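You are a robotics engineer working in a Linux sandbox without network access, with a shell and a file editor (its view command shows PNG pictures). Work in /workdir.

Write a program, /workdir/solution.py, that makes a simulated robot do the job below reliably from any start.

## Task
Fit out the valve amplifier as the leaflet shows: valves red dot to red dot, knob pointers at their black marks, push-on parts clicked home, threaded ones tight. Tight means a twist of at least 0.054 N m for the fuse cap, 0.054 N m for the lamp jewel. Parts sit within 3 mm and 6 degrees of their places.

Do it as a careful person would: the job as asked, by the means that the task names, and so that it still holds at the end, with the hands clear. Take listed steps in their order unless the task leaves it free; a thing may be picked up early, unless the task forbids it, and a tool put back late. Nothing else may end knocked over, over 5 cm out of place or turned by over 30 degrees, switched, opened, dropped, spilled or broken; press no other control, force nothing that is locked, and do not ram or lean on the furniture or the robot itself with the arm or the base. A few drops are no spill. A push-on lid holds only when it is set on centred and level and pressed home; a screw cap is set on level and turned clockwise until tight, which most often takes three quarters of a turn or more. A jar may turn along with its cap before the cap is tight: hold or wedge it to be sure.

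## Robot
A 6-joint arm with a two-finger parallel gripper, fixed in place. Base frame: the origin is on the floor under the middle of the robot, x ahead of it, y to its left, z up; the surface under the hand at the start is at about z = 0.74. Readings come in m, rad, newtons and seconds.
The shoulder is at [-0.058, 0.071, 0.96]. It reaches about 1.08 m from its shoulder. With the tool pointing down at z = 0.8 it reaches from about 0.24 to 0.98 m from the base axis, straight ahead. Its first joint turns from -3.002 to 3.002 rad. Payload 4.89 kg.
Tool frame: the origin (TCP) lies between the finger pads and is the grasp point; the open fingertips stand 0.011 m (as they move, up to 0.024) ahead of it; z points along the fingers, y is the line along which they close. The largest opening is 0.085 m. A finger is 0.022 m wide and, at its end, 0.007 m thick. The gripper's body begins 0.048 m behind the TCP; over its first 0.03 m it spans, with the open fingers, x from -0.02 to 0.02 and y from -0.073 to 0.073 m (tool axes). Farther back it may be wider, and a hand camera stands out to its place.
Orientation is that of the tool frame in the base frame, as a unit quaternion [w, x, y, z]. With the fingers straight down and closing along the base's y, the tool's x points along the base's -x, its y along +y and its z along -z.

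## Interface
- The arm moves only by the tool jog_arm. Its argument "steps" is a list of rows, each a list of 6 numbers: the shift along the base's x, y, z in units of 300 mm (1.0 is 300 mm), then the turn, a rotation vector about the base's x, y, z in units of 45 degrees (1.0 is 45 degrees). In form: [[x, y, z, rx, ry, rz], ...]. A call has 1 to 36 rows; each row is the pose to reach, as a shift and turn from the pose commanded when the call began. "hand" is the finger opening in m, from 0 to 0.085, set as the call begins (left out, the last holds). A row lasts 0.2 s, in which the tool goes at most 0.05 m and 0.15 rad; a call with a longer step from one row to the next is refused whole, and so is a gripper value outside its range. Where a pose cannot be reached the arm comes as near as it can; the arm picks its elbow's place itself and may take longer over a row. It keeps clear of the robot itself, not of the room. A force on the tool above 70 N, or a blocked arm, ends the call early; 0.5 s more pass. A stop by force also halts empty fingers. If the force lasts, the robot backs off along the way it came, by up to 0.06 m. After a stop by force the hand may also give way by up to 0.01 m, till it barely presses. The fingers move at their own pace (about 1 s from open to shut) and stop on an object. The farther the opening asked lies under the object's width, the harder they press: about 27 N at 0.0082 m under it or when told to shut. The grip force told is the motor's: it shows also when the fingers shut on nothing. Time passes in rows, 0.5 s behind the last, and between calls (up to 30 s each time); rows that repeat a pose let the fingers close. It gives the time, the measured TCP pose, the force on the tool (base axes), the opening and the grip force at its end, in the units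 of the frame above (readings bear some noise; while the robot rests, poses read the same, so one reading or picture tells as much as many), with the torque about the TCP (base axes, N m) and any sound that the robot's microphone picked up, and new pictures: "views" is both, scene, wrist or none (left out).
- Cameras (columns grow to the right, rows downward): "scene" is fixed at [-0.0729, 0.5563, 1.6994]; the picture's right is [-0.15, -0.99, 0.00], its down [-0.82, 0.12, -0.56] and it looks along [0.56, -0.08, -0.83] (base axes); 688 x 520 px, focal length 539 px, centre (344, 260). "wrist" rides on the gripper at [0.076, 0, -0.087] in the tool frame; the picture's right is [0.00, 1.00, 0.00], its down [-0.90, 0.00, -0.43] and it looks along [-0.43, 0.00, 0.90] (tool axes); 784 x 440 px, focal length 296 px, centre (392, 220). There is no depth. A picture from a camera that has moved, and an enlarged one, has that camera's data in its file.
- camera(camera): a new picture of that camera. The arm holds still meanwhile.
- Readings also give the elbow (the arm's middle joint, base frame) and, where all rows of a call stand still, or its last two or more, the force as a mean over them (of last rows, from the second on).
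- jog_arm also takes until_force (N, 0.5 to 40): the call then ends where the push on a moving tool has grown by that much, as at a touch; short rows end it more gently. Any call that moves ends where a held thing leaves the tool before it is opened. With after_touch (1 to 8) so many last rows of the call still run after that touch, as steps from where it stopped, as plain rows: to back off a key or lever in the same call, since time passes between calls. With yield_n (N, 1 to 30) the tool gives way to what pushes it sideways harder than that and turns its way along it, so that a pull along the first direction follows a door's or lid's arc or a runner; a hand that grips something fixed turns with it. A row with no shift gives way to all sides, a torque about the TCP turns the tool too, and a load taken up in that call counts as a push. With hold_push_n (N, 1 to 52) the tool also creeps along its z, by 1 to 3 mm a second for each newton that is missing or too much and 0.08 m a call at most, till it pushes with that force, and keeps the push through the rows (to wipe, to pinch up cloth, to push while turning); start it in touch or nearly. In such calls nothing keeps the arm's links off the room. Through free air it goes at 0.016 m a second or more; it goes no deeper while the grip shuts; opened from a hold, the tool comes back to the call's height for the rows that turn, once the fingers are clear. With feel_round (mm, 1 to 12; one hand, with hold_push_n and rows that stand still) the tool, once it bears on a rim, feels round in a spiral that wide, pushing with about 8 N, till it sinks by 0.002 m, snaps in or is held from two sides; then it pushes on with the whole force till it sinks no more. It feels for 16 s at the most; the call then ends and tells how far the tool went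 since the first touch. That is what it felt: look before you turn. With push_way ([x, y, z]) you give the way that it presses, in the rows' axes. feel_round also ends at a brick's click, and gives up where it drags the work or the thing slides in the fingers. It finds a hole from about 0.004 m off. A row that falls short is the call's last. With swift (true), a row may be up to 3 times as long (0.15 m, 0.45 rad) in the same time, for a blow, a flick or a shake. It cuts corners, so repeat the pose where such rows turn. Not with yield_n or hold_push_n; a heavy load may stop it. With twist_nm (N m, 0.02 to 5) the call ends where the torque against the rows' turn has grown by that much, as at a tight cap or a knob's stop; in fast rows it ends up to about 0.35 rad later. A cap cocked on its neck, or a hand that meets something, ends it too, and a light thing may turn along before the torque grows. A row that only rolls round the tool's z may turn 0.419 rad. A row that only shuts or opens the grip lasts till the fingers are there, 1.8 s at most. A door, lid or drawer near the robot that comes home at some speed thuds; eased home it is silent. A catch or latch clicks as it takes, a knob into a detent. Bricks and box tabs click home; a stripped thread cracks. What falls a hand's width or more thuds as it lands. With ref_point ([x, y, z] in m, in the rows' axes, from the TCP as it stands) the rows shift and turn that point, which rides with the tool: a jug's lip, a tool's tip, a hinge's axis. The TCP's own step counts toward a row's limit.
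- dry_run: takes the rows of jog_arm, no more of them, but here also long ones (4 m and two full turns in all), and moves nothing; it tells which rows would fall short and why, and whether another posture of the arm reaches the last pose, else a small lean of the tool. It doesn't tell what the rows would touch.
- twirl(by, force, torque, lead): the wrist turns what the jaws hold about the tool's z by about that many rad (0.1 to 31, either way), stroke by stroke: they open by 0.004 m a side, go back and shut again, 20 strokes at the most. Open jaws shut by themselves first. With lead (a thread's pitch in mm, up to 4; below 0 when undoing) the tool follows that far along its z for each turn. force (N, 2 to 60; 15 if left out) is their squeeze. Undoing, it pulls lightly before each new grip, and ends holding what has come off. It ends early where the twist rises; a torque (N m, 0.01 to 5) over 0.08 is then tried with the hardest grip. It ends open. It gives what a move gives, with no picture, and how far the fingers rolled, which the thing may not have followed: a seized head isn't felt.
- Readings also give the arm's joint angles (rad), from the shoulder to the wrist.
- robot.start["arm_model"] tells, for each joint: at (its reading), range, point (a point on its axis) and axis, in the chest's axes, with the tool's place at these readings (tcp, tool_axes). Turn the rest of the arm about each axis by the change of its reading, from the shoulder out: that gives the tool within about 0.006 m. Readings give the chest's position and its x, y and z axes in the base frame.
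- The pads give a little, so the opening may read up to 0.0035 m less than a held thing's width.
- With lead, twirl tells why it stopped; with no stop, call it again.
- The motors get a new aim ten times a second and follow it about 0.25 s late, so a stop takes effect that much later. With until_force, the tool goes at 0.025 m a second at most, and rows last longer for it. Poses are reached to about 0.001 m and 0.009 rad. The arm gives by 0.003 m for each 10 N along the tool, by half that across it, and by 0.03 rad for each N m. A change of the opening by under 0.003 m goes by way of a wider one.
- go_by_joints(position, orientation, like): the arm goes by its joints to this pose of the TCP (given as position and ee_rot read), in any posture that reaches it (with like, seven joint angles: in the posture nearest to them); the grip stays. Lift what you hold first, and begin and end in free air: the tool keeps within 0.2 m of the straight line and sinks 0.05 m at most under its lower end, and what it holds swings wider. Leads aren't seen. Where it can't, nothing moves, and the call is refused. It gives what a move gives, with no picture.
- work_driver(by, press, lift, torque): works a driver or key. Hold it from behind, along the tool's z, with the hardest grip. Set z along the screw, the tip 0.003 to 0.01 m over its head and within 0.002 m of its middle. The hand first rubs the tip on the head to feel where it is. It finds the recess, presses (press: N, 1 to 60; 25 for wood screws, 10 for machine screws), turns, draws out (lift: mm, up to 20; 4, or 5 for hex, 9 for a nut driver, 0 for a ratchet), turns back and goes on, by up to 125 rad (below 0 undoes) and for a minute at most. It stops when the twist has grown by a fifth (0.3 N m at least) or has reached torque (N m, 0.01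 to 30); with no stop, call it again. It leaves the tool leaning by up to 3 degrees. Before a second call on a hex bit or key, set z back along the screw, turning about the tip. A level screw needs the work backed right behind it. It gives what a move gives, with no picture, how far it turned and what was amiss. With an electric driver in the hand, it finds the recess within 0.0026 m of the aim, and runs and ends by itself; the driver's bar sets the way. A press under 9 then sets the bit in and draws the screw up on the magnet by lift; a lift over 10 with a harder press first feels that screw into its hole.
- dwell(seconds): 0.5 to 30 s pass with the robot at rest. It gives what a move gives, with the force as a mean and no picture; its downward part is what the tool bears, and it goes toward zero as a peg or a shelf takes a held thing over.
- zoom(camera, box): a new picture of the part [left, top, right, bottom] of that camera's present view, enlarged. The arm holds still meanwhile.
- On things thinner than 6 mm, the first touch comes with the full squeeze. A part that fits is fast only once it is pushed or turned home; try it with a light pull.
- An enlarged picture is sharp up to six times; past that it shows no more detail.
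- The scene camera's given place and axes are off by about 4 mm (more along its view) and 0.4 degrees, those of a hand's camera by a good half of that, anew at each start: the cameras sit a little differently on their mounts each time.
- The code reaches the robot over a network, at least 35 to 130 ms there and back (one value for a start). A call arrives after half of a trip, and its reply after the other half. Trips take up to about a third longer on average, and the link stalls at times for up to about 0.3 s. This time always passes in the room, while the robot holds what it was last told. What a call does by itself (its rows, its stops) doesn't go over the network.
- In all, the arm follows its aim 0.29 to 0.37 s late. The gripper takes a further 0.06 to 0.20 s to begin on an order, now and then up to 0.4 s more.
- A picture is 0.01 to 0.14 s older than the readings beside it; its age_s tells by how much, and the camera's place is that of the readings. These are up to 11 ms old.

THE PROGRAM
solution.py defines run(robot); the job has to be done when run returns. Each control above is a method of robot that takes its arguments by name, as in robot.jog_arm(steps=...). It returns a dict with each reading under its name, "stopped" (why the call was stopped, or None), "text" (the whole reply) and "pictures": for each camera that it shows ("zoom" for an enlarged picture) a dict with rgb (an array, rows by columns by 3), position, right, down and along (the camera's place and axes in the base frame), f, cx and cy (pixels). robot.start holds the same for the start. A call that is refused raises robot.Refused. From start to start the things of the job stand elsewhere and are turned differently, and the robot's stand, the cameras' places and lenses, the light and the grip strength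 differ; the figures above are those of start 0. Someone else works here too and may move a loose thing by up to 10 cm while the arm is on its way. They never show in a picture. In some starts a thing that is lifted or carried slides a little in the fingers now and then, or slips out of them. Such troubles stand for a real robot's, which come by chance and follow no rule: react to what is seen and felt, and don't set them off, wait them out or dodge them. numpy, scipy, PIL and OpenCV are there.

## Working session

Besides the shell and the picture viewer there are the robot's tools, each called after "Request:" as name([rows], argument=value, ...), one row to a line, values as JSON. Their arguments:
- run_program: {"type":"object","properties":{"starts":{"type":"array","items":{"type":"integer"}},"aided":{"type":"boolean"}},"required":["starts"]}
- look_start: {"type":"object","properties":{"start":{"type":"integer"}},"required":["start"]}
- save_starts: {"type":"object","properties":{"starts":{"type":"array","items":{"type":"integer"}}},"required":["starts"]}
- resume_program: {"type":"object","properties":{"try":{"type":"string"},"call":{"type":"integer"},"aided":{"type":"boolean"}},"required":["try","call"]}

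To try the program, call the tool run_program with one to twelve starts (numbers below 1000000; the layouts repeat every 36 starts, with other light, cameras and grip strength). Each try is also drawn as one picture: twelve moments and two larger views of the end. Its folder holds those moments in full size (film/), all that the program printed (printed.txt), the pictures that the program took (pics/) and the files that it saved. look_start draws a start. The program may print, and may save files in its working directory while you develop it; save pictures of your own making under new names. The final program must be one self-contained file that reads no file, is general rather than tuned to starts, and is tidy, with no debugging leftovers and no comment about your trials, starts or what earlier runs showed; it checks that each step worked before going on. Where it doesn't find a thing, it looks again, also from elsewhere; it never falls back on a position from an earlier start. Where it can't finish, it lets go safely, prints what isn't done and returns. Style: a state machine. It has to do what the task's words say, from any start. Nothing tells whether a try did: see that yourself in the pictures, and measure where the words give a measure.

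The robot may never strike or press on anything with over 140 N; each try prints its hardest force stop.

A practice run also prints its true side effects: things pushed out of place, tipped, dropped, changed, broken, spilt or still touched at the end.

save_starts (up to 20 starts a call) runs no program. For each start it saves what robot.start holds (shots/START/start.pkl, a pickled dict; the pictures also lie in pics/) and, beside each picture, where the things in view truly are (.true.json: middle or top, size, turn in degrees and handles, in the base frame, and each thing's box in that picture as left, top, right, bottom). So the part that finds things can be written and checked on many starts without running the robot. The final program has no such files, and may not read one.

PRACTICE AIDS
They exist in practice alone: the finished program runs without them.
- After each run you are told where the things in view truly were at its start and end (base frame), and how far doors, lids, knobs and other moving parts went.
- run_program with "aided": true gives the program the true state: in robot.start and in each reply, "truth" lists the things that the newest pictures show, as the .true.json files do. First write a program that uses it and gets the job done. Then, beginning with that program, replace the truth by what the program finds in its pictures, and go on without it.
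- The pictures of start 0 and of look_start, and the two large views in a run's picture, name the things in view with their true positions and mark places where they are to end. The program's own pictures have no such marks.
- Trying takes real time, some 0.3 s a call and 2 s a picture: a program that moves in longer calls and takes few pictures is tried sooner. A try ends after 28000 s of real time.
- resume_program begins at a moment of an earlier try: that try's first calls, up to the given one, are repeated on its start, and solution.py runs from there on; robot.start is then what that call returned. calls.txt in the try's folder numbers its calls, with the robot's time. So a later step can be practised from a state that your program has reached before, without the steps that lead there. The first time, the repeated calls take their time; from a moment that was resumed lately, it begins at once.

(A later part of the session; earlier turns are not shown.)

```bash
cd /workdir; cat dev/src/80_job.py
```

```text
# ---------------------------------------------------------------------------------------------------------------------
# The job.

class Job:
    """A state machine: each state is a method that does one step, checks it and returns the next state."""
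    TROUBLES_PER_STEP, TROUBLES_IN_ALL, TRANSFERS_PER_STEP = 4, 10, 9
    YAW_TOLERANCE, PLACE_TOLERANCE = np.radians(3.2), 2.6 * MM
    TIGHT = 0.09  # N m

    def __init__(self, robot):
        self.robot, self.world = robot, World(Kinematics(robot.start))
        self.planner = Planner(self.world)
        self.arm = Arm(robot, self.world.kinematics)
        self.eyes = Eyes(robot, self.arm, self.planner)
        self.todo = list(STEPS)
        self.troubles = self.all_troubles = self.transfers = 0
        self.calibrated = self.surveyed = False
        self.part = self.transfer = None
        self.held = None  # the part between the fingers, in the tool frame
        self.at_seat = False  # whether the present part has been brought to its seat
        self.screwed = 0  # how far it has been turned there

    def run(self):
        state = self.find_bench
        while state:
            try:
                L('STATE', state.__name__, self.part and self.part.kind.name, 't', self.robot.t, 'call', self.robot.n); self.robot.tag = state.__name__
                state = state()
            except (Trouble, self.robot.Refused) as trouble:
                print(f"Trouble: {trouble}")
                L('TROUBLE', trouble)
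                self.troubles, self.all_troubles, self.surveyed = self.troubles + 1, self.all_troubles + 1, False
                state = None if state == self.give_up else self.give_up if self.spent() else self.recover
        for kind, _ in self.todo:
            print(f"Not done: {kind.name}")

    def spent(self):
        return self.troubles > self.TROUBLES_PER_STEP or self.all_troubles > self.TROUBLES_IN_ALL

    def fitted(self):
        """The part of the present step as it should end."""
        kind, place = self.todo[0]
        return Part(kind, self.world.chassis.world(place, DECK_Z + kind.seat), UP, self.world.chassis.yaw, True)

    def in_hand(self):
        """The held part where it is now."""
        arm, held = self.arm, self.held
        return replace(held, foot=arm.position + arm.axes @ held.foot, axis=arm.axes @ held.axis)

    def update(self, part):
        """Puts this in the place of what was known of the present part."""
        self.world.parts = [other for other in self.world.parts if other is not self.part] + [part]
        self.part = part

    def find_bench(self):
        self.eyes.overview(self.troubles)
        self.eyes.calibrate()
        self.calibrated = True
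        return self.choose

    def choose(self):
        if not self.todo:
            return self.finish
        kind, place = self.todo[0]
        self.at_seat = False
        self.eyes.check_chassis(place)
        if not self.surveyed:
            self.eyes.survey([kind for kind, _ in self.todo])
            self.surveyed = True
        loose = sorted((part for part in self.world.parts if part.kind is kind and not part.fitted),
                       key=lambda part: (not part.upright, np.linalg.norm(part.foot - self.fitted().foot)))
        if not loose:
            raise Trouble(f"no {kind.name} was found")
        self.part = loose[self.troubles // 2 % len(loose)]
        return self.measure

    def measure(self):
        found = self.eyes.measure(self.part)
        if not found:
            raise Trouble(f"the {self.part.kind.name} is not where it was seen")
        self.update(found)
        return self.plan

    def plan(self):
        self.transfers += 1
        if self.transfers > self.TRANSFERS_PER_STEP:
            return self.give_up
        self.transfer = self.planner.next_transfer(self.part, self.fitted())
        if not self.transfer:
            raise Trouble(f"there is no room to grip the {self.part.kind.name}")
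        if self.at_seat and self.part.kind.threaded:
            self.transfer.pick = self.transfer.place
        t = self.transfer; L('plan', t.result.fitted, t.result.upright, 'slack', self.planner.slack, t.pick, t.place)
        return self.pick

    def pick(self):
        arm, part, pose, width = self.arm, self.part, self.transfer.pick, self.transfer.width
        self.eyes.go(raised(pose, rise_for(part)), width + self.planner.slack)
        if not self.eyes.still_there(part):
            raise Trouble(f"the {part.kind.name} is no longer in its place")
        if not arm.line(raised(pose, 3 * MM), step=4 * MM, until_force=5):
            raise Trouble(f"the fingers met something on their way down to the {part.kind.name}")
        arm.line(shifted(arm.aim, pose[:3] - arm.position), step=1 * MM)
        if np.linalg.norm(pose[:3] - arm.position) > 0.9 * MM:
            arm.line(shifted(arm.aim, 0.8 * (pose[:3] - arm.position)), step=1 * MM)
        arm.set_hand(0)
        L('gripped', (arm.position - pose[:3]) * 1000, arm.width, arm.force)
        if abs(arm.width - width) > 2.5 * MM:
            raise Trouble(f"the {part.kind.name} is not between the fingers")
        self.held = replace(part, foot=(part.foot - arm.position) @ arm.axes, axis=part.axis @ arm.axes)
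        self.held.foot[1] = (part.foot - pose[:3]) @ tool_axes(pose)[:, 1]  # the fingers have centred it
        if self.at_seat and part.kind.threaded:
            return self.tighten
        if not self.lift(rise_for(part)):
            raise Trouble(f"the {part.kind.name} did not come up")
        return self.carry

    def holding(self):
        return self.held is not None and abs(self.arm.width - self.transfer.width) < 3.5 * MM

    def lift(self, height):
        """Draws the held part up, gently if a thread may have caught it.  Tells whether it came along."""
        pull = 8 if self.part.kind.threaded else 25
        return self.arm.line(raised(self.arm.aim, height), step=4 * MM, hold=2, until_force=pull) and self.holding()

    def carry(self):
        arm, transfer = self.arm, self.transfer
        self.at_seat, self.screwed = False, 0
        goal = raised(transfer.place, rise_for(transfer.result))
        route = self.planner.route(arm.aim, goal, transfer.width, (self.part,), self.held.spheres())
        if not route or not arm.follow(route) or not self.holding():
            raise Trouble(f"the {self.part.kind.name} could not be carried")
        return self.enter if transfer.result.fitted else self.set_down

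    def steer(self, target, tolerance):
        """Brings the held part's foot to target, unless it meets something first."""
        for attempt in range(3):
            error = target - self.in_hand().foot
            L('  steer', error * 1000)
            if np.hypot(*error[:2]) < tolerance * (1 + 0.3 * attempt) and abs(error[2]) < 1 * MM:
                return
            step = np.clip(np.linalg.norm(error) / 6, 0.3 * MM, 4 * MM)
            if not self.arm.line(shifted(self.arm.aim, error * (1 if attempt < 2 else 0.7)), step=step, hold=2,
                                 until_force=4):
                return

    def depth(self):
        """How far the held part still is over where it should rest."""
        return self.in_hand().foot[2] - self.transfer.result.foot[2]

    def lower(self, force):
        """Lowers the held part slowly until it bears with this force.  Tells whether it does."""
        for _ in range(2):
            way = min(self.depth() + 12 * MM, 36 * MM)
            if way > 1 * MM and not self.arm.line(raised(self.arm.aim, -way), step=0.8 * MM, until_force=force):
                return True
        return False

    def let_go(self):
        self.update(self.transfer.result)
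        self.arm.set_hand(self.transfer.width + self.planner.slack)
        self.held = None
        self.arm.line(raised(self.arm.aim, rise_for(self.part)), step=10 * MM)

    def set_down(self):
        self.steer(self.transfer.result.foot + 8 * MM * UP, 1.5 * MM)
        if not self.lower(1.5) or self.depth() > 12 * MM:
            raise Trouble(f"the {self.part.kind.name} did not come to rest on the table")
        L('set down', self.depth() * 1000)
        self.let_go()
        return self.measure if self.surveyed else self.choose

    def enter(self):
        """Lowers the part to its seat and presses it home, feeling for the way in wherever it bears on a rim."""
        arm, kind, seat = self.arm, self.part.kind, self.transfer.result.foot
        arm.sounds, self.at_seat = "", True
        for _ in range(3):
            if not self.holding():
                raise Trouble(f"the {kind.name} has left the fingers")
            self.steer(seat + (kind.rim - kind.seat + 3.5 * MM) * UP, (0.35 if kind is KNOB else 0.5) * MM)
            for doubt in (1.5 * MM, 8 * MM, 8 * MM):
                if not self.lower(2.5):
                    raise Trouble(f"the {kind.name} met nothing at its seat")
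                L('  lowered', (self.in_hand().foot - seat) * 1000, arm.sounds)
                if "snap" in arm.sounds or kind is FUSE and self.depth() < 8 * MM:
                    self.lower(kind.push)
                    return self.release
                inside = arm.feel_round(kind.push)
                L('  felt', inside, (self.in_hand().foot - seat) * 1000, arm.force, arm.sounds)
                if "snap" in arm.sounds:
                    return self.release
                if kind.threaded and self.depth() < doubt:
                    return self.tighten
                if not inside and self.depth() > 8 * MM:
                    break
            self.lift(kind.rim - kind.seat + 10 * MM - self.depth())
        raise Trouble(f"the {kind.name} does not go into its place")

    def tighten(self):
        """Turns the part clockwise stroke by stroke, within the room that the hand has, until it resists."""
        arm, fitted, opening = self.arm, self.transfer.result, self.transfer.width + STROKE_SLACK
        centre = fitted.foot + arm.aim[:3] - arm.position
        arm.line(raised(arm.aim, -0.8 * MM))
        ahead, behind = self.planner.turning_window(arm.aim, centre, opening, (self.part, *self.world.under(fitted)))
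        stroke, enough = min(ahead + behind, 2.8), self.screwed + 8.5 * np.pi
        L('window', ahead, behind)

        def turn(angle, rate=0.14, **options):
            return arm.jog(turned(arm.aim, centre, np.linspace(0, angle, int(abs(angle) / rate) + 2)[1:]), **options)

        while self.screwed < enough and stroke > 0.2:
            yaw = arm.aim[3]
            resists = ahead > 0.1 and not turn(-ahead, twist_nm=0.08)
            done = wrap(yaw - arm.aim[3])
            L('  stroke', self.screwed + done, (arm.position - fitted.foot) * 1000, arm.force, arm.torque, resists)
            arm.set_hand(opening)
            turn(stroke - ahead + done)
            arm.set_hand(0)
            if not self.holding():
                raise Trouble(f"the {fitted.kind.name} has left the fingers")
            self.screwed, ahead = self.screwed + done, stroke
            if resists:
                twists, step = [], min(0.09, stroke / 5)
                for _ in range(5):
                    turn(-step, 0.05, hold=2)
                    twists.append(arm.torque[2] - np.cross(fitted.foot - arm.position, arm.force)[2])
                L('  twists', np.array(twists))
                self.screwed, ahead = self.screwed + 5 * step, ahead - 5 * step
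                if np.mean(sorted(twists)[2:]) > self.TIGHT:
                    if self.screwed < 1.5 * np.pi:
                        raise Trouble(f"the {fitted.kind.name} jams on its thread")
                    return self.release
        raise Trouble(f"the {fitted.kind.name} does not get tight")

    def release(self):
        self.let_go()
        return self.verify if self.part.kind.keyed else self.next_step

    def verify(self):
        """Looks whether the part sits and points as it should.  If not, it is pulled out and fitted again."""
        fitted, found = self.part, self.eyes.measure(self.part)
        if not found:
            fitted.fitted = False
            raise Trouble(f"the {fitted.kind.name} does not show in its place")
        L('verify', fitted.kind.name, (found.foot - fitted.foot) * 1000, np.degrees(wrap(found.yaw - fitted.yaw)))
        if (abs(wrap(found.yaw - fitted.yaw)) < self.YAW_TOLERANCE
                and np.linalg.norm(found.foot - fitted.foot) < self.PLACE_TOLERANCE):
            return self.next_step
        self.update(replace(found, fitted=False))
        self.eyes.check_chassis(self.todo[0][1])
        return self.plan

    def next_step(self):
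        self.todo.pop(0)
        self.troubles = self.transfers = 0
        return self.choose

    def still_holding(self):
        if self.held:
            self.arm.set_hand(0)
        return self.holding()

    def withdraw(self):
        """Opens the fingers a little and draws them up."""
        self.held = None
        if self.arm.opening == 0:
            self.arm.set_hand(self.transfer.width + self.planner.slack)
        self.arm.line(raised(self.arm.aim, 0.05), step=5 * MM, until_force=8)

    def recover(self):
        """Frees the hand, so that the step can begin anew with a fresh look."""
        arm = self.arm
        if not self.calibrated:
            return self.find_bench
        was_held = self.held is not None
        if self.still_holding() and self.lift(0.04):
            part = self.in_hand()
            part.axis = UP if part.upright else unit(part.axis * (1, 1, 0))
            transfer = self.planner.set_aside(self.part, Transfer(arm.aim, arm.aim, self.transfer.width, part))
            if not transfer:
                return self.give_up
            self.transfer = transfer
            return self.carry
        self.withdraw()
        if was_held and self.at_seat:
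            self.update(replace(self.fitted(), fitted=False))
            return self.measure
        return self.choose

    def give_up(self):
        """Rests a held part on whatever is under it, and takes the hand away."""
        if self.still_holding():
            for _ in range(12):
                if not self.arm.line(raised(self.arm.aim, -30 * MM), step=2 * MM, until_force=3):
                    break
        self.withdraw()
        return None

    def finish(self):
        self.eyes.look(self.world.chassis.origin, 0.35, 0.2)
        return None


def run(robot):
    Job(robot).run()
```

```bash
cd /workdir; cat dev/src/50_view.py dev/src/55_find.py
```

```text
# ---------------------------------------------------------------------------------------------------------------------
# Pictures.

class View:
    """A picture and its camera.  lens is the shared correction of that camera: shift, turn and focal length."""
    FREE_ROWS = 240  # the fingers show below this row of the hand camera

    def __init__(self, picture, lens, rows=None, gains=1):
        self.rgb, self.lens = np.ascontiguousarray(picture["rgb"][:rows, :, :3] * gains, np.float32), lens
        u, _, vt = np.linalg.svd(np.array([picture["right"], picture["down"], picture["along"]]).T)
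        self.stated = np.array(picture["position"]), u @ vt, picture["f"]
        self.centre = np.array([picture["cx"], picture["cy"]])

    def camera(self):
        position, axes, f = self.stated
        turn = Rotation.from_rotvec(self.lens[3:6]).as_matrix()
        return position + axes @ self.lens[:3], axes @ turn, f * (1 + self.lens[6])

    @property
    def position(self):
        return self.camera()[0]

    def pixels(self, points):
        position, axes, f = self.camera()
        q = (points - position) @ axes
        return self.centre + f * q[..., :2] / np.maximum(q[..., 2:], 1e-3)

    def shows(self, points):
        at = self.pixels(points)
        return np.all((at > 0) & (at < self.rgb.shape[1::-1]), -1)

    def rays(self, pixels):
        _, axes, f = self.camera()
        flat = (np.asarray(pixels) - self.centre) / f
        return unit(np.concatenate([flat, np.ones_like(flat[..., :1])], -1) @ axes.T)

    def on_level(self, pixels, z):
        rays, position = self.rays(pixels), self.position
        return position + rays * (z - position[2]) / rays[..., 2:]

    def sample(self, points, image=None):
        """The image (the picture, if none is given) at these points; nan where they are out of sight."""
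        image = self.rgb if image is None else np.float32(image)
        at = np.float32(np.clip(self.pixels(points) - 0.5, -9, 9999))
        values = cv2.remap(image, at.reshape(-1, at.shape[-2], 2), None, cv2.INTER_LINEAR,
                           borderMode=cv2.BORDER_CONSTANT, borderValue=(np.nan,) * 4)
        return values.reshape(at.shape[:-1] + image.shape[2:])

    def colours(self, blur=0.8):
        """Brightness, and the logarithms of red over green and of green over blue."""
        smooth = cv2.GaussianBlur(self.rgb, (0, 0), blur)
        red, green, blue = np.log(smooth + 3).transpose(2, 0, 1)
        return smooth.mean(2), red - green, green - blue

    def table_mask(self):
        _, warm, yellow = self.colours(1.0)
        return np.float32((warm > 0.33) & (warm - yellow > 0.25))


def blobs(mask):
    """The connected patches of a mask."""
    count, labels = cv2.connectedComponents(np.uint8(mask))
    return [labels == i for i in range(1, count)]


def table_points(views, base):
    """Points of the room's table level where the pictures show the table's colour."""
    points = level_grid(Frame(base, 0), 1.5, 4 * MM, TABLE_Z)
    mask = np.any([view.sample(points, view.table_mask()) > 0.5 for view in views], 0)
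    mask = cv2.morphologyEx(np.uint8(mask), cv2.MORPH_OPEN, np.ones((5, 5)))
    _, labels, stats, _ = cv2.connectedComponentsWithStats(mask)
    return points[(mask > 0) & (stats[labels, cv2.CC_STAT_AREA] > 300)]


def white_balance(views):
    """Gains for red, green and blue that give the table its own colour, whatever the light and the camera."""
    cloth = np.vstack([view.rgb[view.table_mask() > 0] for view in views])
    low, high = np.percentile(cloth[:, 0], (25, 75))
    return TABLE_COLOUR / cloth[(cloth[:, 0] >= low) & (cloth[:, 0] <= high)].mean(0)


def find_table(views, base):
    """The table's frame and half sizes."""
    centre, sizes, angle = cv2.minAreaRect(np.float32(table_points(views, base)[:, :2]))
    yaw = np.radians(angle) + (np.pi / 2 if sizes[0] > sizes[1] else 0)
    yaw += np.pi * (heading(yaw)[:2] @ (centre - base[:2]) < 0)
    return Frame(np.r_[centre, TABLE_Z], wrap(yaw)), np.sort(sizes) / 2


def find_easel(views, table, half):
    """The frame of the easel whose sloping sheet best explains where paper hides the table."""
    masks = []
    for view in views:
        light, warm, yellow = view.colours(1.0)
        rows, columns = np.indices(light.shape) + 0.5
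        behind = table.local(view.on_level(np.stack([columns, rows], -1), TABLE_Z))
        cloth = view.table_mask()
        paper = ((abs(warm - 0.05) < 0.13) & (warm + yellow > -0.02) & (light > np.median(light[cloth > 0]))
                 & np.all(abs(behind) < half - 0.02, -1))
        masks.append(cv2.GaussianBlur(np.float32(paper) - 2 * cloth, (0, 0), 1.5))
    run = World.EASEL_HEIGHT / np.tan(World.EASEL_SLOPE)

    def scores(places, count):
        up, side = (g.ravel() for g in np.meshgrid((np.arange(count) + 0.5) / count, np.linspace(-1, 1, 2 * count)))
        ahead, yaw = heading(places[:, None, 2]), places[:, None, 2]
        points = (table.world(places[:, None, :2], TABLE_Z) + up[:, None] * World.EASEL_HEIGHT * UP
                  + (run * up - World.EASEL_HALF[0])[:, None] * ahead
                  + side[:, None] * World.EASEL_HALF[1] * heading(yaw + np.pi / 2))
        return sum(np.nansum(view.sample(points, mask), 1) for view, mask in zip(views, masks))

    def around(middle, spans, counts):
        axes = [m + np.linspace(-span, span, count) for m, span, count in zip(middle, spans, counts)]
        return np.stack(np.meshgrid(*axes), -1).reshape(-1, 3)

    places = around((half[0] - 0.16, 0, table.yaw), (0.1, half[1] - 0.15, 0.3), (11, 41, 7))
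    for count, shrink in ((8, 1), (20, 0.4), (40, 0.15), (60, 0)):
        best = places[np.argmax(scores(places, count))]
        places = around(best, shrink * np.array([0.02, 0.02, 0.1]), (7, 7, 7))
    return Frame(table.world(best[:2], TABLE_Z), best[2])


def find_deck(views, table, half):
    """The middle of the largest patch of the deck's blue."""
    points = level_grid(table, half, 4 * MM, DECK_Z)
    blue = [view.sample(points, np.float32(sum(view.colours()[1:]) < -0.02)) > 0.5 for view in views]
    density = cv2.GaussianBlur(np.float32(np.any(blue, 0)), (0, 0), 22, borderType=cv2.BORDER_CONSTANT)
    return points[density > 0.8 * density.max()].mean(0) if density.max() > 0.1 else None


def find_chassis(view, middle):
    """The chassis' frame from the row of red dots on its blue deck, or None."""
    points = level_grid(Frame(middle, 0), 0.28, 1 * MM, DECK_Z)
    _, warm, _ = view.colours(0.6)
    warm = np.nan_to_num(view.sample(points, warm))
    around = cv2.medianBlur(np.uint8(np.clip(warm * 100 + 100, 0, 255)), 17) / 100 - 1
    count, labels, stats, _ = cv2.connectedComponentsWithStats(np.uint8((warm > around + 0.45) & (around < 0.05)))
    spots = np.array([points[labels == i].mean(0) for i in range(1, count) if 15 < stats[i, cv2.CC_STAT_AREA] < 110])
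    best, best_score = None, 3.5
    for a in spots:
        for b in spots:
            for i, j in zip(*np.triu_indices(len(DOTS), 3)):
                if abs(np.linalg.norm(b - a) / (DOTS[j, 0] - DOTS[i, 0]) - 1) < 0.03:
                    frame = Frame((a + b) / 2, bearing(b - a))
                    frame.origin = frame.world(-(DOTS[i] + DOTS[j]) / 2, DECK_Z)
                    misses = np.linalg.norm(frame.world(DOTS, DECK_Z)[:, None] - spots, axis=2).min(1)
                    score = np.sum(np.exp(-(misses / (4 * MM)) ** 2))
                    if score > best_score:
                        best, best_score = frame, score
    return best


def dot_sightings(view, chassis, search):
    """(view, index, pixel) for each red dot of the chassis that shows whole within search of its place."""
    sightings, step = [], 0.2 * MM
    for index, place in enumerate(chassis.world(DOTS, DECK_Z)):
        points = level_grid(Frame(place, 0), search + 5 * MM, step, DECK_Z)
        red, green, blue = np.nan_to_num(view.sample(points)).transpose(2, 0, 1)
        for blob in blobs(red > 1.5 * green + 5):
            if not 25 < blob.sum() * (step / MM) ** 2 < 55:
                continue
            near = ndimage.binary_dilation(blob, iterations=5)
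            ring = ndimage.binary_dilation(near, iterations=3) & ~near
            shade = green + blue - red
            outside, inside = np.median(shade[ring]), np.median(shade[blob])
            if np.mean(blue[ring] > 0.9 * red[ring]) < 0.9 or green[ring].min() < 1:
                continue
            weight = np.clip((outside - shade[near]) / (outside - inside) / 0.6 - 1 / 3, 0, 1)
            spread = np.linalg.eigvalsh(np.cov(points[near][:, :2].T, aweights=weight))
            if spread[1] < 1.12 * spread[0]:
                sightings.append((view, index, view.pixels(np.average(points[near], 0, weight))))
    return sightings


def fit_chassis(sightings, chassis, lens=None):
    """The chassis' frame and the typical miss.  If lens is given, the camera's correction is fitted too, in place."""
    doubt = np.array([4 * MM] * 3 + [0.006] * 3 + [0.005])

    def misses(x):
        prior = x[3:] / doubt * 0.1 if lens is not None else []
        if lens is not None:
            lens[:] = x[3:]
        places = Frame(x[:2], x[2]).world(DOTS, DECK_Z)
        return np.r_[np.ravel([(view.on_level(pixel, DECK_Z) - places[index])[:2] / MM
                               for view, index, pixel in sightings]), prior]

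    start = np.r_[chassis.origin[:2], chassis.yaw, [] if lens is None else lens]
    rough = least_squares(misses, start, x_scale=MM, loss="soft_l1", f_scale=2)
    x = least_squares(misses, rough.x, x_scale=MM, loss="cauchy", f_scale=0.2).x
    return Frame(np.r_[x[:2], DECK_Z], x[2]), np.percentile(abs(misses(x)), 80) * MM


# ---------------------------------------------------------------------------------------------------------------------
# Finding the loose things: each guess of a thing's place is scored by the colours that its surface would cover.

UNSEEN, GROUND, TAN, BROWN, RED, WHITE, GREY, BLACK = range(8)
GLASS, CHROME, DARK, BARE = (WHITE, GREY), (WHITE, GREY, BLACK, RED), (GREY, BLACK), ()
PROFILES = {  # colours, and the (radius, height) in mm of the line that sweeps out that piece of surface
    SMALL: [(GLASS, [(10.5, 7), (10.5, 44)]), (CHROME, [(10, 44), (8.5, 48.5), (5, 51), (0, 52)])],
    OUTPUT: [((BLACK, GROUND), [(16, 13), (16, 37)]), (GLASS, [(14.2, 38), (14.2, 72)]),
             (CHROME, [(13.7, 72), (12, 78), (7, 82.4), (0, 84)])],
    RECTIFIER: [((BROWN, GROUND), [(16, 13), (16, 38)]), (GLASS, [(15.6, 38), (15.6, 90)]),
                (CHROME, [(15, 90), (13, 96), (8, 100.3), (0, 102)])],
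    SHIELD: [(GLASS, [(14.3, 58), (12, 58)]), ((WHITE,), [(12, 58), (6, 58)]), (DARK, [(6, 58), (0, 58)]),
             (BARE, [(22, 58), (18, 58)])],
    FUSE: [((*GLASS, GROUND), [(3, 26), (3, 32)]), (GLASS, [(2.7, 32), (0, 32)]), (BARE, [(9, 22.5), (7, 22.5)])],
    CAP: [((GREY,), [(8, 22), (0, 22)]), (BARE, [(15, 22), (12, 22)])],
    JEWEL: [(GLASS, [(9.6, 11), (8, 11)]), ((RED, GROUND), [(7.5, 12), (4, 16), (0, 17)]),
            (BARE, [(15, 11), (12, 11)])],
    KNOB: [((TAN,), [(11, 3), (6, 5), (6, 15), (0, 15)])]}
VALVES = SMALL, OUTPUT, RECTIFIER
SUNK = {SMALL: 13 * MM, OUTPUT: 20 * MM, RECTIFIER: 20 * MM, FUSE: 22 * MM}  # how deep a part stands in a holder


def colour_names(view):
    light, warm, yellow = view.colours(0.7)
    cloth = view.table_mask() > 0
    shade = light / np.median(light[cloth] if cloth.sum() > 500 else light / 2)
    return np.uint8(np.select(
        [shade < 0.42, (warm > 0.72) & (shade > 0.9), (warm > 0.33) & (yellow < 0.45 * warm),
         (warm > 0.36) & (yellow < warm), yellow > 0.18 + 0.2 * np.maximum(warm, 0), warm > 0.25, shade > 1.5],
        [BLACK, RED, GROUND, BROWN, TAN, GROUND, WHITE], GREY))


def votes(colours):
    """What each colour says for a surface that should show one of these.  Mirrored ground says nothing."""
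    table = np.full(8, -0.3)
    table[[GROUND, TAN]] = -1
    if colours is BARE:
        table = np.where(np.isin(range(8), (GROUND, TAN, BLACK)), 0.0, -1.0)
    table[list(colours)], table[UNSEEN] = 1, 0
    table[GROUND] = min(table[GROUND], 0)
    return table


@dataclass
class Skin:
    """Samples of a thing's surface in its own frame: points, normals as long as their areas in mm², and votes."""
    points: np.ndarray
    normals: np.ndarray
    votes: np.ndarray

    @classmethod
    def of_part(cls, kind, sunk=0.0):
        samples = []
        for colours, line in PROFILES[kind]:
            for a, b in zip(np.array(line[:-1], float), np.array(line[1:], float)):
                rings = int(np.ceil(np.linalg.norm(b - a) / min(5, kind.radius / 3 / MM)))
                dr, dz = (b - a) / rings
                for ring in range(rings):
                    radius, z = a + (b - a) * (ring + 0.5) / rings
                    for out in heading(np.pi / 6 * (np.arange(12) + ring / 2)) if z * MM > sunk else ():
                        samples.append(((radius * out + z * UP) * MM, (dz * out - dr * UP) * radius * np.pi / 6,
                                        votes(colours)))
        return cls(*map(np.array, zip(*samples)))

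    @classmethod
    def of_holder(cls):
        half = np.r_[World.HOLDER_HALF, (HOLDER_Z - TABLE_Z) / 2] / MM
        samples, ticks = [], [np.linspace(-h, h, 2 * n + 1)[1::2] for h, n in zip(half, (47, 14, 5))]
        for axis, sign in ((0, 1), (0, -1), (1, 1), (1, -1), (2, 1)):
            face = np.stack(np.meshgrid(*ticks[:axis], [sign * half[axis]], *ticks[axis + 1:]), -1).reshape(-1, 3)
            normal = np.eye(3)[axis] * sign * 4 * np.prod(half) / half[axis] / len(face)
            samples += [((point + half[2] * UP) * MM, normal, votes((TAN,))) for point in face]
        return cls(*map(np.array, zip(*samples)))


def stance(yaws, lying):
    """Rotation matrices of things that stand with these yaws, or lie with their tops toward these headings."""
    ahead = heading(yaws)
    left, up = np.cross(UP, ahead), np.broadcast_to(UP, ahead.shape)
    return np.stack([left, up, ahead] if lying else [ahead, left, up], -1)


class Evidence:
    """The colour names of several views, with all that is already accounted for struck out."""

    def __init__(self, views, world):
        self.views, self.world = views, world
        self.names = [colour_names(view) for view in views]
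        signs = np.array([(-1, -1), (1, -1), (1, 1), (-1, 1)])
        for view, names in zip(views, self.names):
            pixels = np.stack(np.indices(names.shape)[::-1], -1) + 0.5
            beyond = np.any(abs(world.table.local(view.on_level(pixels, TABLE_Z))) > world.table_half - 4 * MM, -1)
            names[beyond & (names != GROUND) | (view.rays(pixels)[..., 2] > -0.3)] = UNSEEN
        self.strike([world.chassis.world(signs * (CHASSIS_HALF + 2 * MM), z) for z in (TABLE_Z, DECK_Z)])
        for x, y, half_x, half_y, height in TRANSFORMERS:
            self.strike([world.chassis.world((x, y) + signs * (half_x, half_y), z) for z in (DECK_Z, DECK_Z + height)])
        half = World.EASEL_HALF + 12 * MM
        self.strike([world.easel.world(signs * half, TABLE_Z),
                     world.easel.world(signs * half * (0.3, 1) + (0.6 * half[0], 0), TABLE_Z + World.EASEL_HEIGHT)])

    def strike(self, corners, was=range(8), becomes=UNSEEN):
        for view, names in zip(self.views, self.names):
            outline = np.int32(np.clip(view.pixels(np.vstack(corners)), -9000, 9000))
            inside = cv2.fillConvexPoly(np.zeros_like(names), cv2.convexHull(outline), 1) > 0
            names[inside & np.isin(names, was)] = becomes

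    def strike_part(self, part):
        side = unit(np.cross(part.axis, [1, 1, 1]))
        angles = np.arange(16)[:, None] * np.pi / 8
        ring = (part.kind.radius + 2 * MM) * (np.cos(angles) * side + np.sin(angles) * np.cross(part.axis, side))
        self.strike([part.foot + ring, part.foot + ring + part.axis * part.kind.height], range(TAN, 8))

    def look_up(self, index, points, image):
        columns, rows = np.moveaxis(np.int32(np.clip(self.views[index].pixels(points), -1, 9000) + 1) - 1, -1, 0)
        inside = (columns >= 0) & (columns < image.shape[1]) & (rows >= 0) & (rows < image.shape[0])
        return np.where(inside, image[rows * inside, columns * inside], UNSEEN)

    def filled(self, points):
        """Whether something shows near these points in the views that see them."""
        shown = empty = np.zeros(len(points), int)
        for index, names in enumerate(self.names):
            near = cv2.dilate(np.uint8((names > GROUND) & (names < BLACK)), np.ones((9, 9))) * TAN
            found = self.look_up(index, points, np.where(near, near, np.minimum(names, GROUND)))
            shown, empty = shown + (found == TAN), empty + (found == GROUND)
        return shown > 2 * empty

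    def scores(self, skin, feet, axes):
        """The votes for each guess, summed by area over all views, and the area that was there to vote."""
        total, area = np.zeros((2, len(feet)))
        for index, view in enumerate(self.views):
            at = view.pixels(feet)
            near = np.flatnonzero(np.all((at > -150) & (at < np.add(view.rgb.shape[1::-1], 150)), 1))
            names = self.look_up(index, feet[near, None] + skin.points @ axes[near].transpose(0, 2, 1), self.names[index])
            toward = np.einsum("nij,ni->nj", axes[near], unit(view.position - feet[near] - skin.points.mean(0)[2] * UP))
            weights = np.maximum(toward @ skin.normals.T, 0) * (names != UNSEEN)
            total[near] += np.sum(weights * skin.votes[np.arange(len(skin.votes)), names], 1)
            area[near] += weights @ (skin.votes[:, GROUND] < 0)
        return total, area

    def polish(self, skin, foot, yaw, lying, turning):
        """The best guess near the given one: its score, area, foot and yaw."""
        moves = np.stack(np.meshgrid([0, -1, 1], [0, -1, 1], [0, -1, 1] if turning else [0]), -1).reshape(-1, 3)
        pivot = skin.points.mean(0)[2] if lying else 0
        step = 4
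        for _ in range(30):
            yaws = yaw + moves[:, 2] * step * 0.015
            feet = foot + moves * (step * MM, step * MM, 0) + pivot * (heading(yaw) - heading(yaws))
            total, area = self.scores(skin, feet, stance(yaws, lying))
            best = np.argmax(total)
            foot, yaw, step = feet[best], yaws[best], step if best else step / 2
            if step < 0.5:
                break
        return total[best], area[best], foot, yaw

    def holders(self):
        """The frames of the wooden holders.  Their wood then counts as ground."""
        points = level_grid(self.world.table, self.world.table_half, 2 * MM, HOLDER_Z)
        names = np.array([self.look_up(index, points, names) for index, names in enumerate(self.names)])
        wood = np.uint8(np.sum(names == TAN, 0) > np.sum(names == GROUND, 0))
        wood = cv2.morphologyEx(wood, cv2.MORPH_CLOSE, np.ones((3, 3)))
        spots = points[::4, ::4][cv2.blur(np.float32(wood), (25, 25))[::4, ::4] > 0.35]
        skin, holders = Skin.of_holder(), []
        sparse = Skin(skin.points[::23], skin.normals[::23], skin.votes[::23])
        feet, yaws = np.repeat(spots * (1, 1, 0) + TABLE_Z * UP, 18, 0), np.tile(YAWS[:18], len(spots))
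        while len(feet) and len(holders) < 4:
            best = np.argmax(self.scores(sparse, feet, stance(yaws, False))[0])
            total, area, foot, yaw = self.polish(skin, feet[best], yaws[best], False, True)
            if total < max(2500, 0.35 * area):
                break
            holders.append(Frame(foot, yaw))
            corners = np.array([(-1, -1), (1, -1), (1, 1), (-1, 1)]) * (World.HOLDER_HALF + 4 * MM)
            self.strike([holders[-1].world(corners, z) for z in (TABLE_Z, HOLDER_Z)], (TAN,), GROUND)
        return holders

    def guesses(self, kind, spots):
        """(skin, feet, yaws, lying) for each way in which a part of this kind may rest at these spots of the table."""
        clear = np.ones(len(spots), bool)
        for holder in self.world.holders:
            clear &= np.any(abs(holder.local(spots)) > World.HOLDER_HALF, 1)
            if kind in SUNK:
                line = level_grid(holder, (85 * MM, 2 * MM), 1 * MM, HOLDER_Z - SUNK[kind]).reshape(-1, 3)
                line = line[self.filled(line + (kind.height - 2 * MM) * UP)]
                yield Skin.of_part(kind, SUNK[kind]), line, np.zeros(len(line)), False
        spots, skin = spots[clear], Skin.of_part(kind)
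        feet = spots[self.filled(spots + (kind.height - 2 * MM) * UP)]
        yield skin, feet, np.zeros(len(feet)), False
        if kind in VALVES:
            middles = spots[::2] + kind.radius * UP
            middles = middles[self.filled(middles + kind.radius * UP) & self.filled(middles)]
            yaws = np.tile(YAWS[::2], len(middles))
            feet = np.repeat(middles, len(YAWS[::2]), 0) - 0.6 * kind.height * heading(yaws)
            likely = self.filled(feet + 0.4 * kind.height * heading(yaws)) & self.filled(feet + 0.8 * kind.height * heading(yaws))
            yield skin, feet[likely], yaws[likely], True

    def gone(self, part):
        """Whether the views show bare ground where this part should be."""
        sunk = HOLDER_Z - part.foot[2] if part.upright and part.foot[2] > TABLE_Z + 2 * MM else 0
        axes = stance(bearing(part.axis[None]), not part.upright)
        total, area = self.scores(Skin.of_part(part.kind, sunk), part.foot[None], axes)
        L('   hover', total, area)
        return total[0] < -0.35 * area[0]

    def parts(self, wanted):
        """Loose parts of the wanted kinds (listed once for each that is missing), the most evident first."""
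        pool, wanted, found = [], list(wanted), []
        spots = level_grid(self.world.table, self.world.table_half, 3 * MM, TABLE_Z).reshape(-1, 3)
        for part in self.world.parts:
            if part.fitted:
                self.strike_part(part)
        for kind in dict.fromkeys(wanted):
            for skin, feet, yaws, lying in self.guesses(kind, spots):
                total, area = self.scores(skin, feet, stance(yaws, lying))
                while len(total) and total.max() > 0:
                    best = np.argmax(total)
                    if total[best] > 0.15 * area[best]:
                        pool.append((kind, skin, lying, *self.polish(skin, feet[best], yaws[best], lying, lying)[2:]))
                    total[np.linalg.norm(feet - feet[best], axis=1) < kind.radius + 0.2 * kind.height * lying + 3 * MM] = 0
        while pool:
            total, area = np.array([self.scores(skin, foot[None], stance(np.array([yaw]), lying))
                                    for _, skin, lying, foot, yaw in pool])[..., 0].T
            least = np.array([0.4 * np.pi * (min(kind.radius, 11 * MM) / MM) ** 2 for kind, *_ in pool])
            good = (total > 0.4 * area) & (total > least)
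            if not good.any():
                break
            best = np.argmax(good * total * np.minimum(total / np.maximum(area, 1), 1))
            kind, _, lying, foot, yaw = pool[best]
            found.append(Part(kind, foot, heading(yaw) if lying else UP))
            L('   found', kind.name, foot, lying, total[best], area[best])
            self.strike_part(found[-1])
            wanted.remove(kind)
            pool = [guess for guess, ok in zip(pool, good) if ok and guess[0] in wanted]
        return found
```

```bash
cd /workdir; cat dev/src/60_measure.py; cat dev/load.py dev/sub.py; ls runs | tail -30
```

```text
# ---------------------------------------------------------------------------------------------------------------------
# Measuring an upright part from close by: its outlines are matched with the picture's edges.

def ring(z, radius):
    """An outline: its height, and points with their normals as complex numbers, in mm."""
    normals = np.exp(1j * np.linspace(0, 2 * np.pi, 30 + int(12 * radius), endpoint=False))
    return z, radius * normals, normals


def strokes(z, *ends):
    """An outline of straight strokes, and of their mirror images in the part's y axis."""
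    points = [np.linspace(a, b, int(2 * abs(b - a)) + 1) for a, b in ends]
    normals = np.concatenate([np.full(len(p), 1j * (b - a) / abs(b - a)) for p, (a, b) in zip(points, ends)])
    points = np.concatenate(points)
    return z, np.r_[points, -points.conj()], np.r_[normals, -normals.conj()]


OUTLINES = {
    SMALL: [ring(44.5, 10.35), ring(53, 1.75), ring(53, 1.2)],
    OUTPUT: [ring(72.5, 14.15)],
    RECTIFIER: [ring(90.5, 15.6)],
    SHIELD: [ring(58, 5.9), ring(58, 12.95), ring(57, 14.2)],
    FUSE: [ring(31.5, 3.05)],
    CAP: [ring(22, 7.45)],
    JEWEL: [ring(11, 9.5), ring(11, 7.8)],
    KNOB: [ring(2.5, 10.95), strokes(15, (0.8 + 0j, 0.8 + 15.8j), (0j, 0.8 + 0j), (15.8j, 0.8 + 15.8j)),
           strokes(14.5, (-13j, 4 - 13j), (4.5 - 12.5j, 5.2 - 5j), (5 + 5j, 1.4 + 16j))]}
DOME_DOTS = {SMALL: (7.7 * MM, 49.8 * MM), OUTPUT: (10 * MM, 80.8 * MM), RECTIFIER: (11.7 * MM, 98.3 * MM)}  # radius, height
GLASS_TUBES = {SMALL: (10.5, 7, 44), OUTPUT: (14.2, 38, 72), RECTIFIER: (15.6, 38, 90)}  # radius, from, to in mm
FINE, SEARCH, LEAST_QUALITY = 0.1 * MM, 7 * MM, 0.38


def edge_field(view, middle, z, half):
    """Edges on a level patch, as complex numbers whose angle is twice the edge's normal."""
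    patch = view.sample(level_grid(Frame(middle, 0), half, FINE, z))
    smooth = cv2.GaussianBlur(np.log(patch + 12), (0, 0), 1.5)
    slope = np.gradient(smooth, axis=1) + 1j * np.gradient(smooth, axis=0)
    edges = np.nan_to_num(np.mean(slope ** 2, 2))
    return 2 * edges / (abs(edges) + 0.012 ** 2) ** 0.85


def match_outlines(view, outlines, origin, yaws, search):
    """The origin (within search of the given one) and yaw at which outlines fit the edges best, and how well."""
    reach = int((max(abs(points).max() for _, points, _ in outlines) + 1) * MM / FINE)
    room = int(round(search / FINE))
    fields = [edge_field(view, origin, origin[2] + z * MM, (reach + room) * FINE) for z, _, _ in outlines]
    best = origin, 0.0, -np.inf
    for yaw in yaws:
        score = 0
        for edges, (_, points, normals) in zip(fields, outlines):
            kernel, at = np.zeros((2 * reach + 1,) * 2, complex), points * np.exp(1j * yaw) * MM / FINE
            np.add.at(kernel, (reach + np.int32(at.imag.round()), reach + np.int32(at.real.round())),
                      (normals * np.exp(1j * yaw)) ** 2)
            score += cv2.matchTemplate(np.float32(np.dstack([edges.real, edges.imag])),
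                                       np.float32(np.dstack([kernel.real, kernel.imag])), cv2.TM_CCORR)
        score = cv2.GaussianBlur(score, (0, 0), 0.8) / sum(len(points) for _, points, _ in outlines)
        row, column = np.unravel_index(np.argmax(score), score.shape)
        if score[row, column] > best[2]:
            best = origin + np.array([column - room, row - room, 0]) * FINE, yaw, score[row, column]
    return best


def dome_dot_yaw(view, kind, foot):
    """The yaw of an upright valve from the red dot on its dome, or None."""
    radius, height = DOME_DOTS[kind]
    points = level_grid(Frame(foot, 0), radius + 4 * MM, FINE, foot[2] + height)
    off = abs(np.linalg.norm((points - foot)[..., :2], axis=-1) - radius)
    rgb = np.nan_to_num(view.sample(points))
    red = cv2.GaussianBlur(rgb[..., 0] - 1.6 * rgb[..., 1:].max(-1), (0, 0), 1.5)
    core = cv2.GaussianBlur(red, (0, 0), 8) * (off < 1 * MM)
    peak = np.unravel_index(np.argmax(core), core.shape)
    dot = (red > 0.4 * core[peak]) & (np.linalg.norm(points - points[peak], axis=-1) < 4.5 * MM)
    if core[peak] < 12 or not 12 < dot.sum() * (FINE / MM) ** 2 < 32:
        return None
    return wrap(bearing(points[dot].mean(0) - foot) + np.pi / 2)


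def pointer_yaw(view, foot):
    """The rough yaw of a knob: the way in which a dark line runs between light flanks."""
    yaws = np.radians(np.arange(0, 360, 3))
    best = -np.inf, foot, 0.0
    for shift in level_grid(Frame(np.zeros(3), 0), 1.5 * MM, 0.75 * MM, 0).reshape(-1, 3):
        middle = foot + shift + KNOB.height * UP + np.linspace(1.5, 11, 12)[:, None, None] * MM * heading(yaws + np.pi / 2)
        line, left, right, tail = (np.nan_to_num(view.sample(points, view.rgb[..., 1])).mean(0) for points in (
            middle, middle + 1.7 * MM * heading(yaws), middle - 1.7 * MM * heading(yaws),
            middle - 12.5 * MM * heading(yaws + np.pi / 2)))
        score = np.minimum(np.minimum(left, right), tail) - line
        if score.max() > best[0]:
            best = score.max(), foot + shift, yaws[np.argmax(score)]
    return best[1:]


def measure_upright(view, part):
    """The upright part as this view shows it near its supposed place, or None."""
    kind, outlines, yaw = part.kind, OUTLINES[part.kind], 0.0
    if kind is KNOB:
        foot, yaw = pointer_yaw(view, match_outlines(view, outlines[:1], part.foot, [0], SEARCH)[0])
        foot, yaw, _ = match_outlines(view, outlines, foot, yaw + np.radians(np.arange(-9, 10, 1.5)), 2 * MM)
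        foot, yaw, quality = match_outlines(view, outlines, foot, yaw + np.radians(np.arange(-1.2, 1.3, 0.4)), 0.5 * MM)
    else:
        foot, _, quality = match_outlines(view, outlines, part.foot, [0], SEARCH)
    if kind in VALVES:
        yaw = dome_dot_yaw(view, kind, foot)
    L('   quality', kind.name, quality, yaw)
    return replace(part, foot=foot, yaw=yaw) if quality > LEAST_QUALITY and yaw is not None else None


def measure_lying(view, part):
    """The same for a valve that lies: its glass gives its place, and its foot is at the end where pins show."""
    radius, low, high = GLASS_TUBES[part.kind]
    end = (high - low) / 2 * 1j
    outlines = [strokes(0, (radius - end, radius + end)),
                strokes(0.75 * radius, *((0.4 * radius + y, 0.85 * radius + y) for y in (-end, end)))]
    offset = (low + high) / 2 * MM
    yaws = bearing(part.axis) - np.pi / 2 + np.radians(np.arange(-12, 13, 1.5))
    middle, yaw, quality = match_outlines(view, outlines, part.foot + offset * part.axis, yaws, 12 * MM)

    def stripes(axis):
        place = Frame(middle + (3.5 * MM - offset + (part.kind is not SMALL) * 5 * MM) * axis, yaw)
        patch = view.sample(level_grid(place, (0.7 * part.kind.radius, 2 * MM), 0.25 * MM, middle[2]))
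        return abs(np.diff(np.nan_to_num(patch[..., 1]).mean(0))).sum()

    axis = max(heading(yaw + np.array([0.5, -0.5]) * np.pi), key=stripes)
    L('   quality', part.kind.name, quality, stripes(axis), stripes(-axis))
    return replace(part, foot=middle - offset * axis, axis=axis) if quality > LEAST_QUALITY else None
import glob,pickle,numpy as np,cv2,sys,os,types,json
src=''.join(open(f).read() for f in sorted(glob.glob('/workdir/dev/src/[0-8]*.py')))
open('/workdir/dev/lib.py','w').write(src) if not os.path.exists('/workdir/dev/lib.py') or open('/workdir/dev/lib.py').read()!=src else None
import lib; LINES=[]; lib.L=lambda *a: LINES.append(a)
from lib import *
KINDS={k.name:k for k in (SMALL,SHIELD,OUTPUT,RECTIFIER,FUSE,CAP,JEWEL,KNOB)}
class Run:
        s.path=path; s.d=pickle.load(open(path+'/rec.pkl','rb')); s.lens=np.array(s.d['lens'])
        files=[f for f in sorted(glob.glob(path+'/pics/*.png'),key=lambda f:int(os.path.basename(f).split('_')[0])) if not os.path.basename(f).startswith('000_')]
        s.pics=s.d['pics']
        assert len(files)==len(s.pics),(path,len(files),len(s.pics))
        for p,f in zip(s.pics,files): p['file']=f
        if s.d.get('table'): s.table=Frame(*s.d['table'][:2]); s.half=s.d['table'][2]
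        if s.d.get('chassis'): s.chassis=Frame(*s.d['chassis'])
        s.base=s.d['base']
        s.f0=[p['meta']['f'] for p in s.pics if p['cam']=='wrist'][0]
        s.gains=1; ov=s.views('overview')[:3]
        if ov: s.gains=white_balance(ov)
    def view(s,p,rows=View.FREE_ROWS):
        m=dict(p['meta'],rgb=cv2.imread(p['file'])[...,::-1])
        v=View(m,s.lens,int(m['cy']+(rows-220)*m['f']/s.f0),s.gains); v.rec=p
        return v
    def views(s,tag,**k): return [s.view(p,**k) for p in s.pics if p['tag']==tag]
    def things(s,tags=('overview','calib','survey')):
        th={}
        for p in s.pics:
            if p['tag'] in tags:
                for t in p['truth']: th[(t['name'],tuple(t['centre']))]=t
        return list(th.values())
def runs(pat): return [Run(os.path.dirname(f)) for f in sorted(glob.glob(f'/workdir/runs/{pat}/rec.pkl'))]
def draw(v,im,pts,col=(0,255,0),closed=True):
    cv2.polylines(im,[np.int32(np.clip(v.pixels(pts)-0.5,-3000,3000)*16)],closed,col,1,cv2.LINE_AA,4)
def sheet(ims,cols,out='/workdir/view/a.png',scale=1):
    ims=[cv2.resize(np.uint8(np.clip(np.nan_to_num(i),0,255)),None,fx=scale,fy=scale,interpolation=cv2.INTER_AREA) for i in ims]
    ims=[np.dstack([i]*3) if i.ndim==2 else i for i in ims]
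    H=max(i.shape[0] for i in ims);W=max(i.shape[1] for i in ims)
    M=np.zeros(((len(ims)+cols-1)//cols*H,cols*W,3),np.uint8)
    for k,i in enumerate(ims): M[k//cols*H:k//cols*H+i.shape[0],k%cols*W:k%cols*W+i.shape[1]]=i
    cv2.imwrite(out,M[...,::-1])
def sub(f,*pairs):
    f='/workdir/dev/'+f; s=open(f).read()
    for a,b in zip(pairs[::2],pairs[1::2]):
        assert a in s,(f,a); s=s.replace(a,b)
    open(f,'w').write(s)
def cut(f,a,b,new):
    f='/workdir/dev/'+f; s=open(f).read(); i=s.index(a); j=s.index(b,i) if b else len(s)
    open(f,'w').write(s[:i]+new+s[j:])
016_start177
017_start180
017_start181
017_start182
017_start183
017_start184
017_start185
017_start186
017_start188
017_start189
017_start190
017_start191
017_start193
018_start183
018_start191
018_start193
019_start20
019_start23
020_start227
020_start228
020_start230
020_start231
020_start232
020_start233
020_start236
020_start238
020_start239
020_start242
020_start247
020_start251
```

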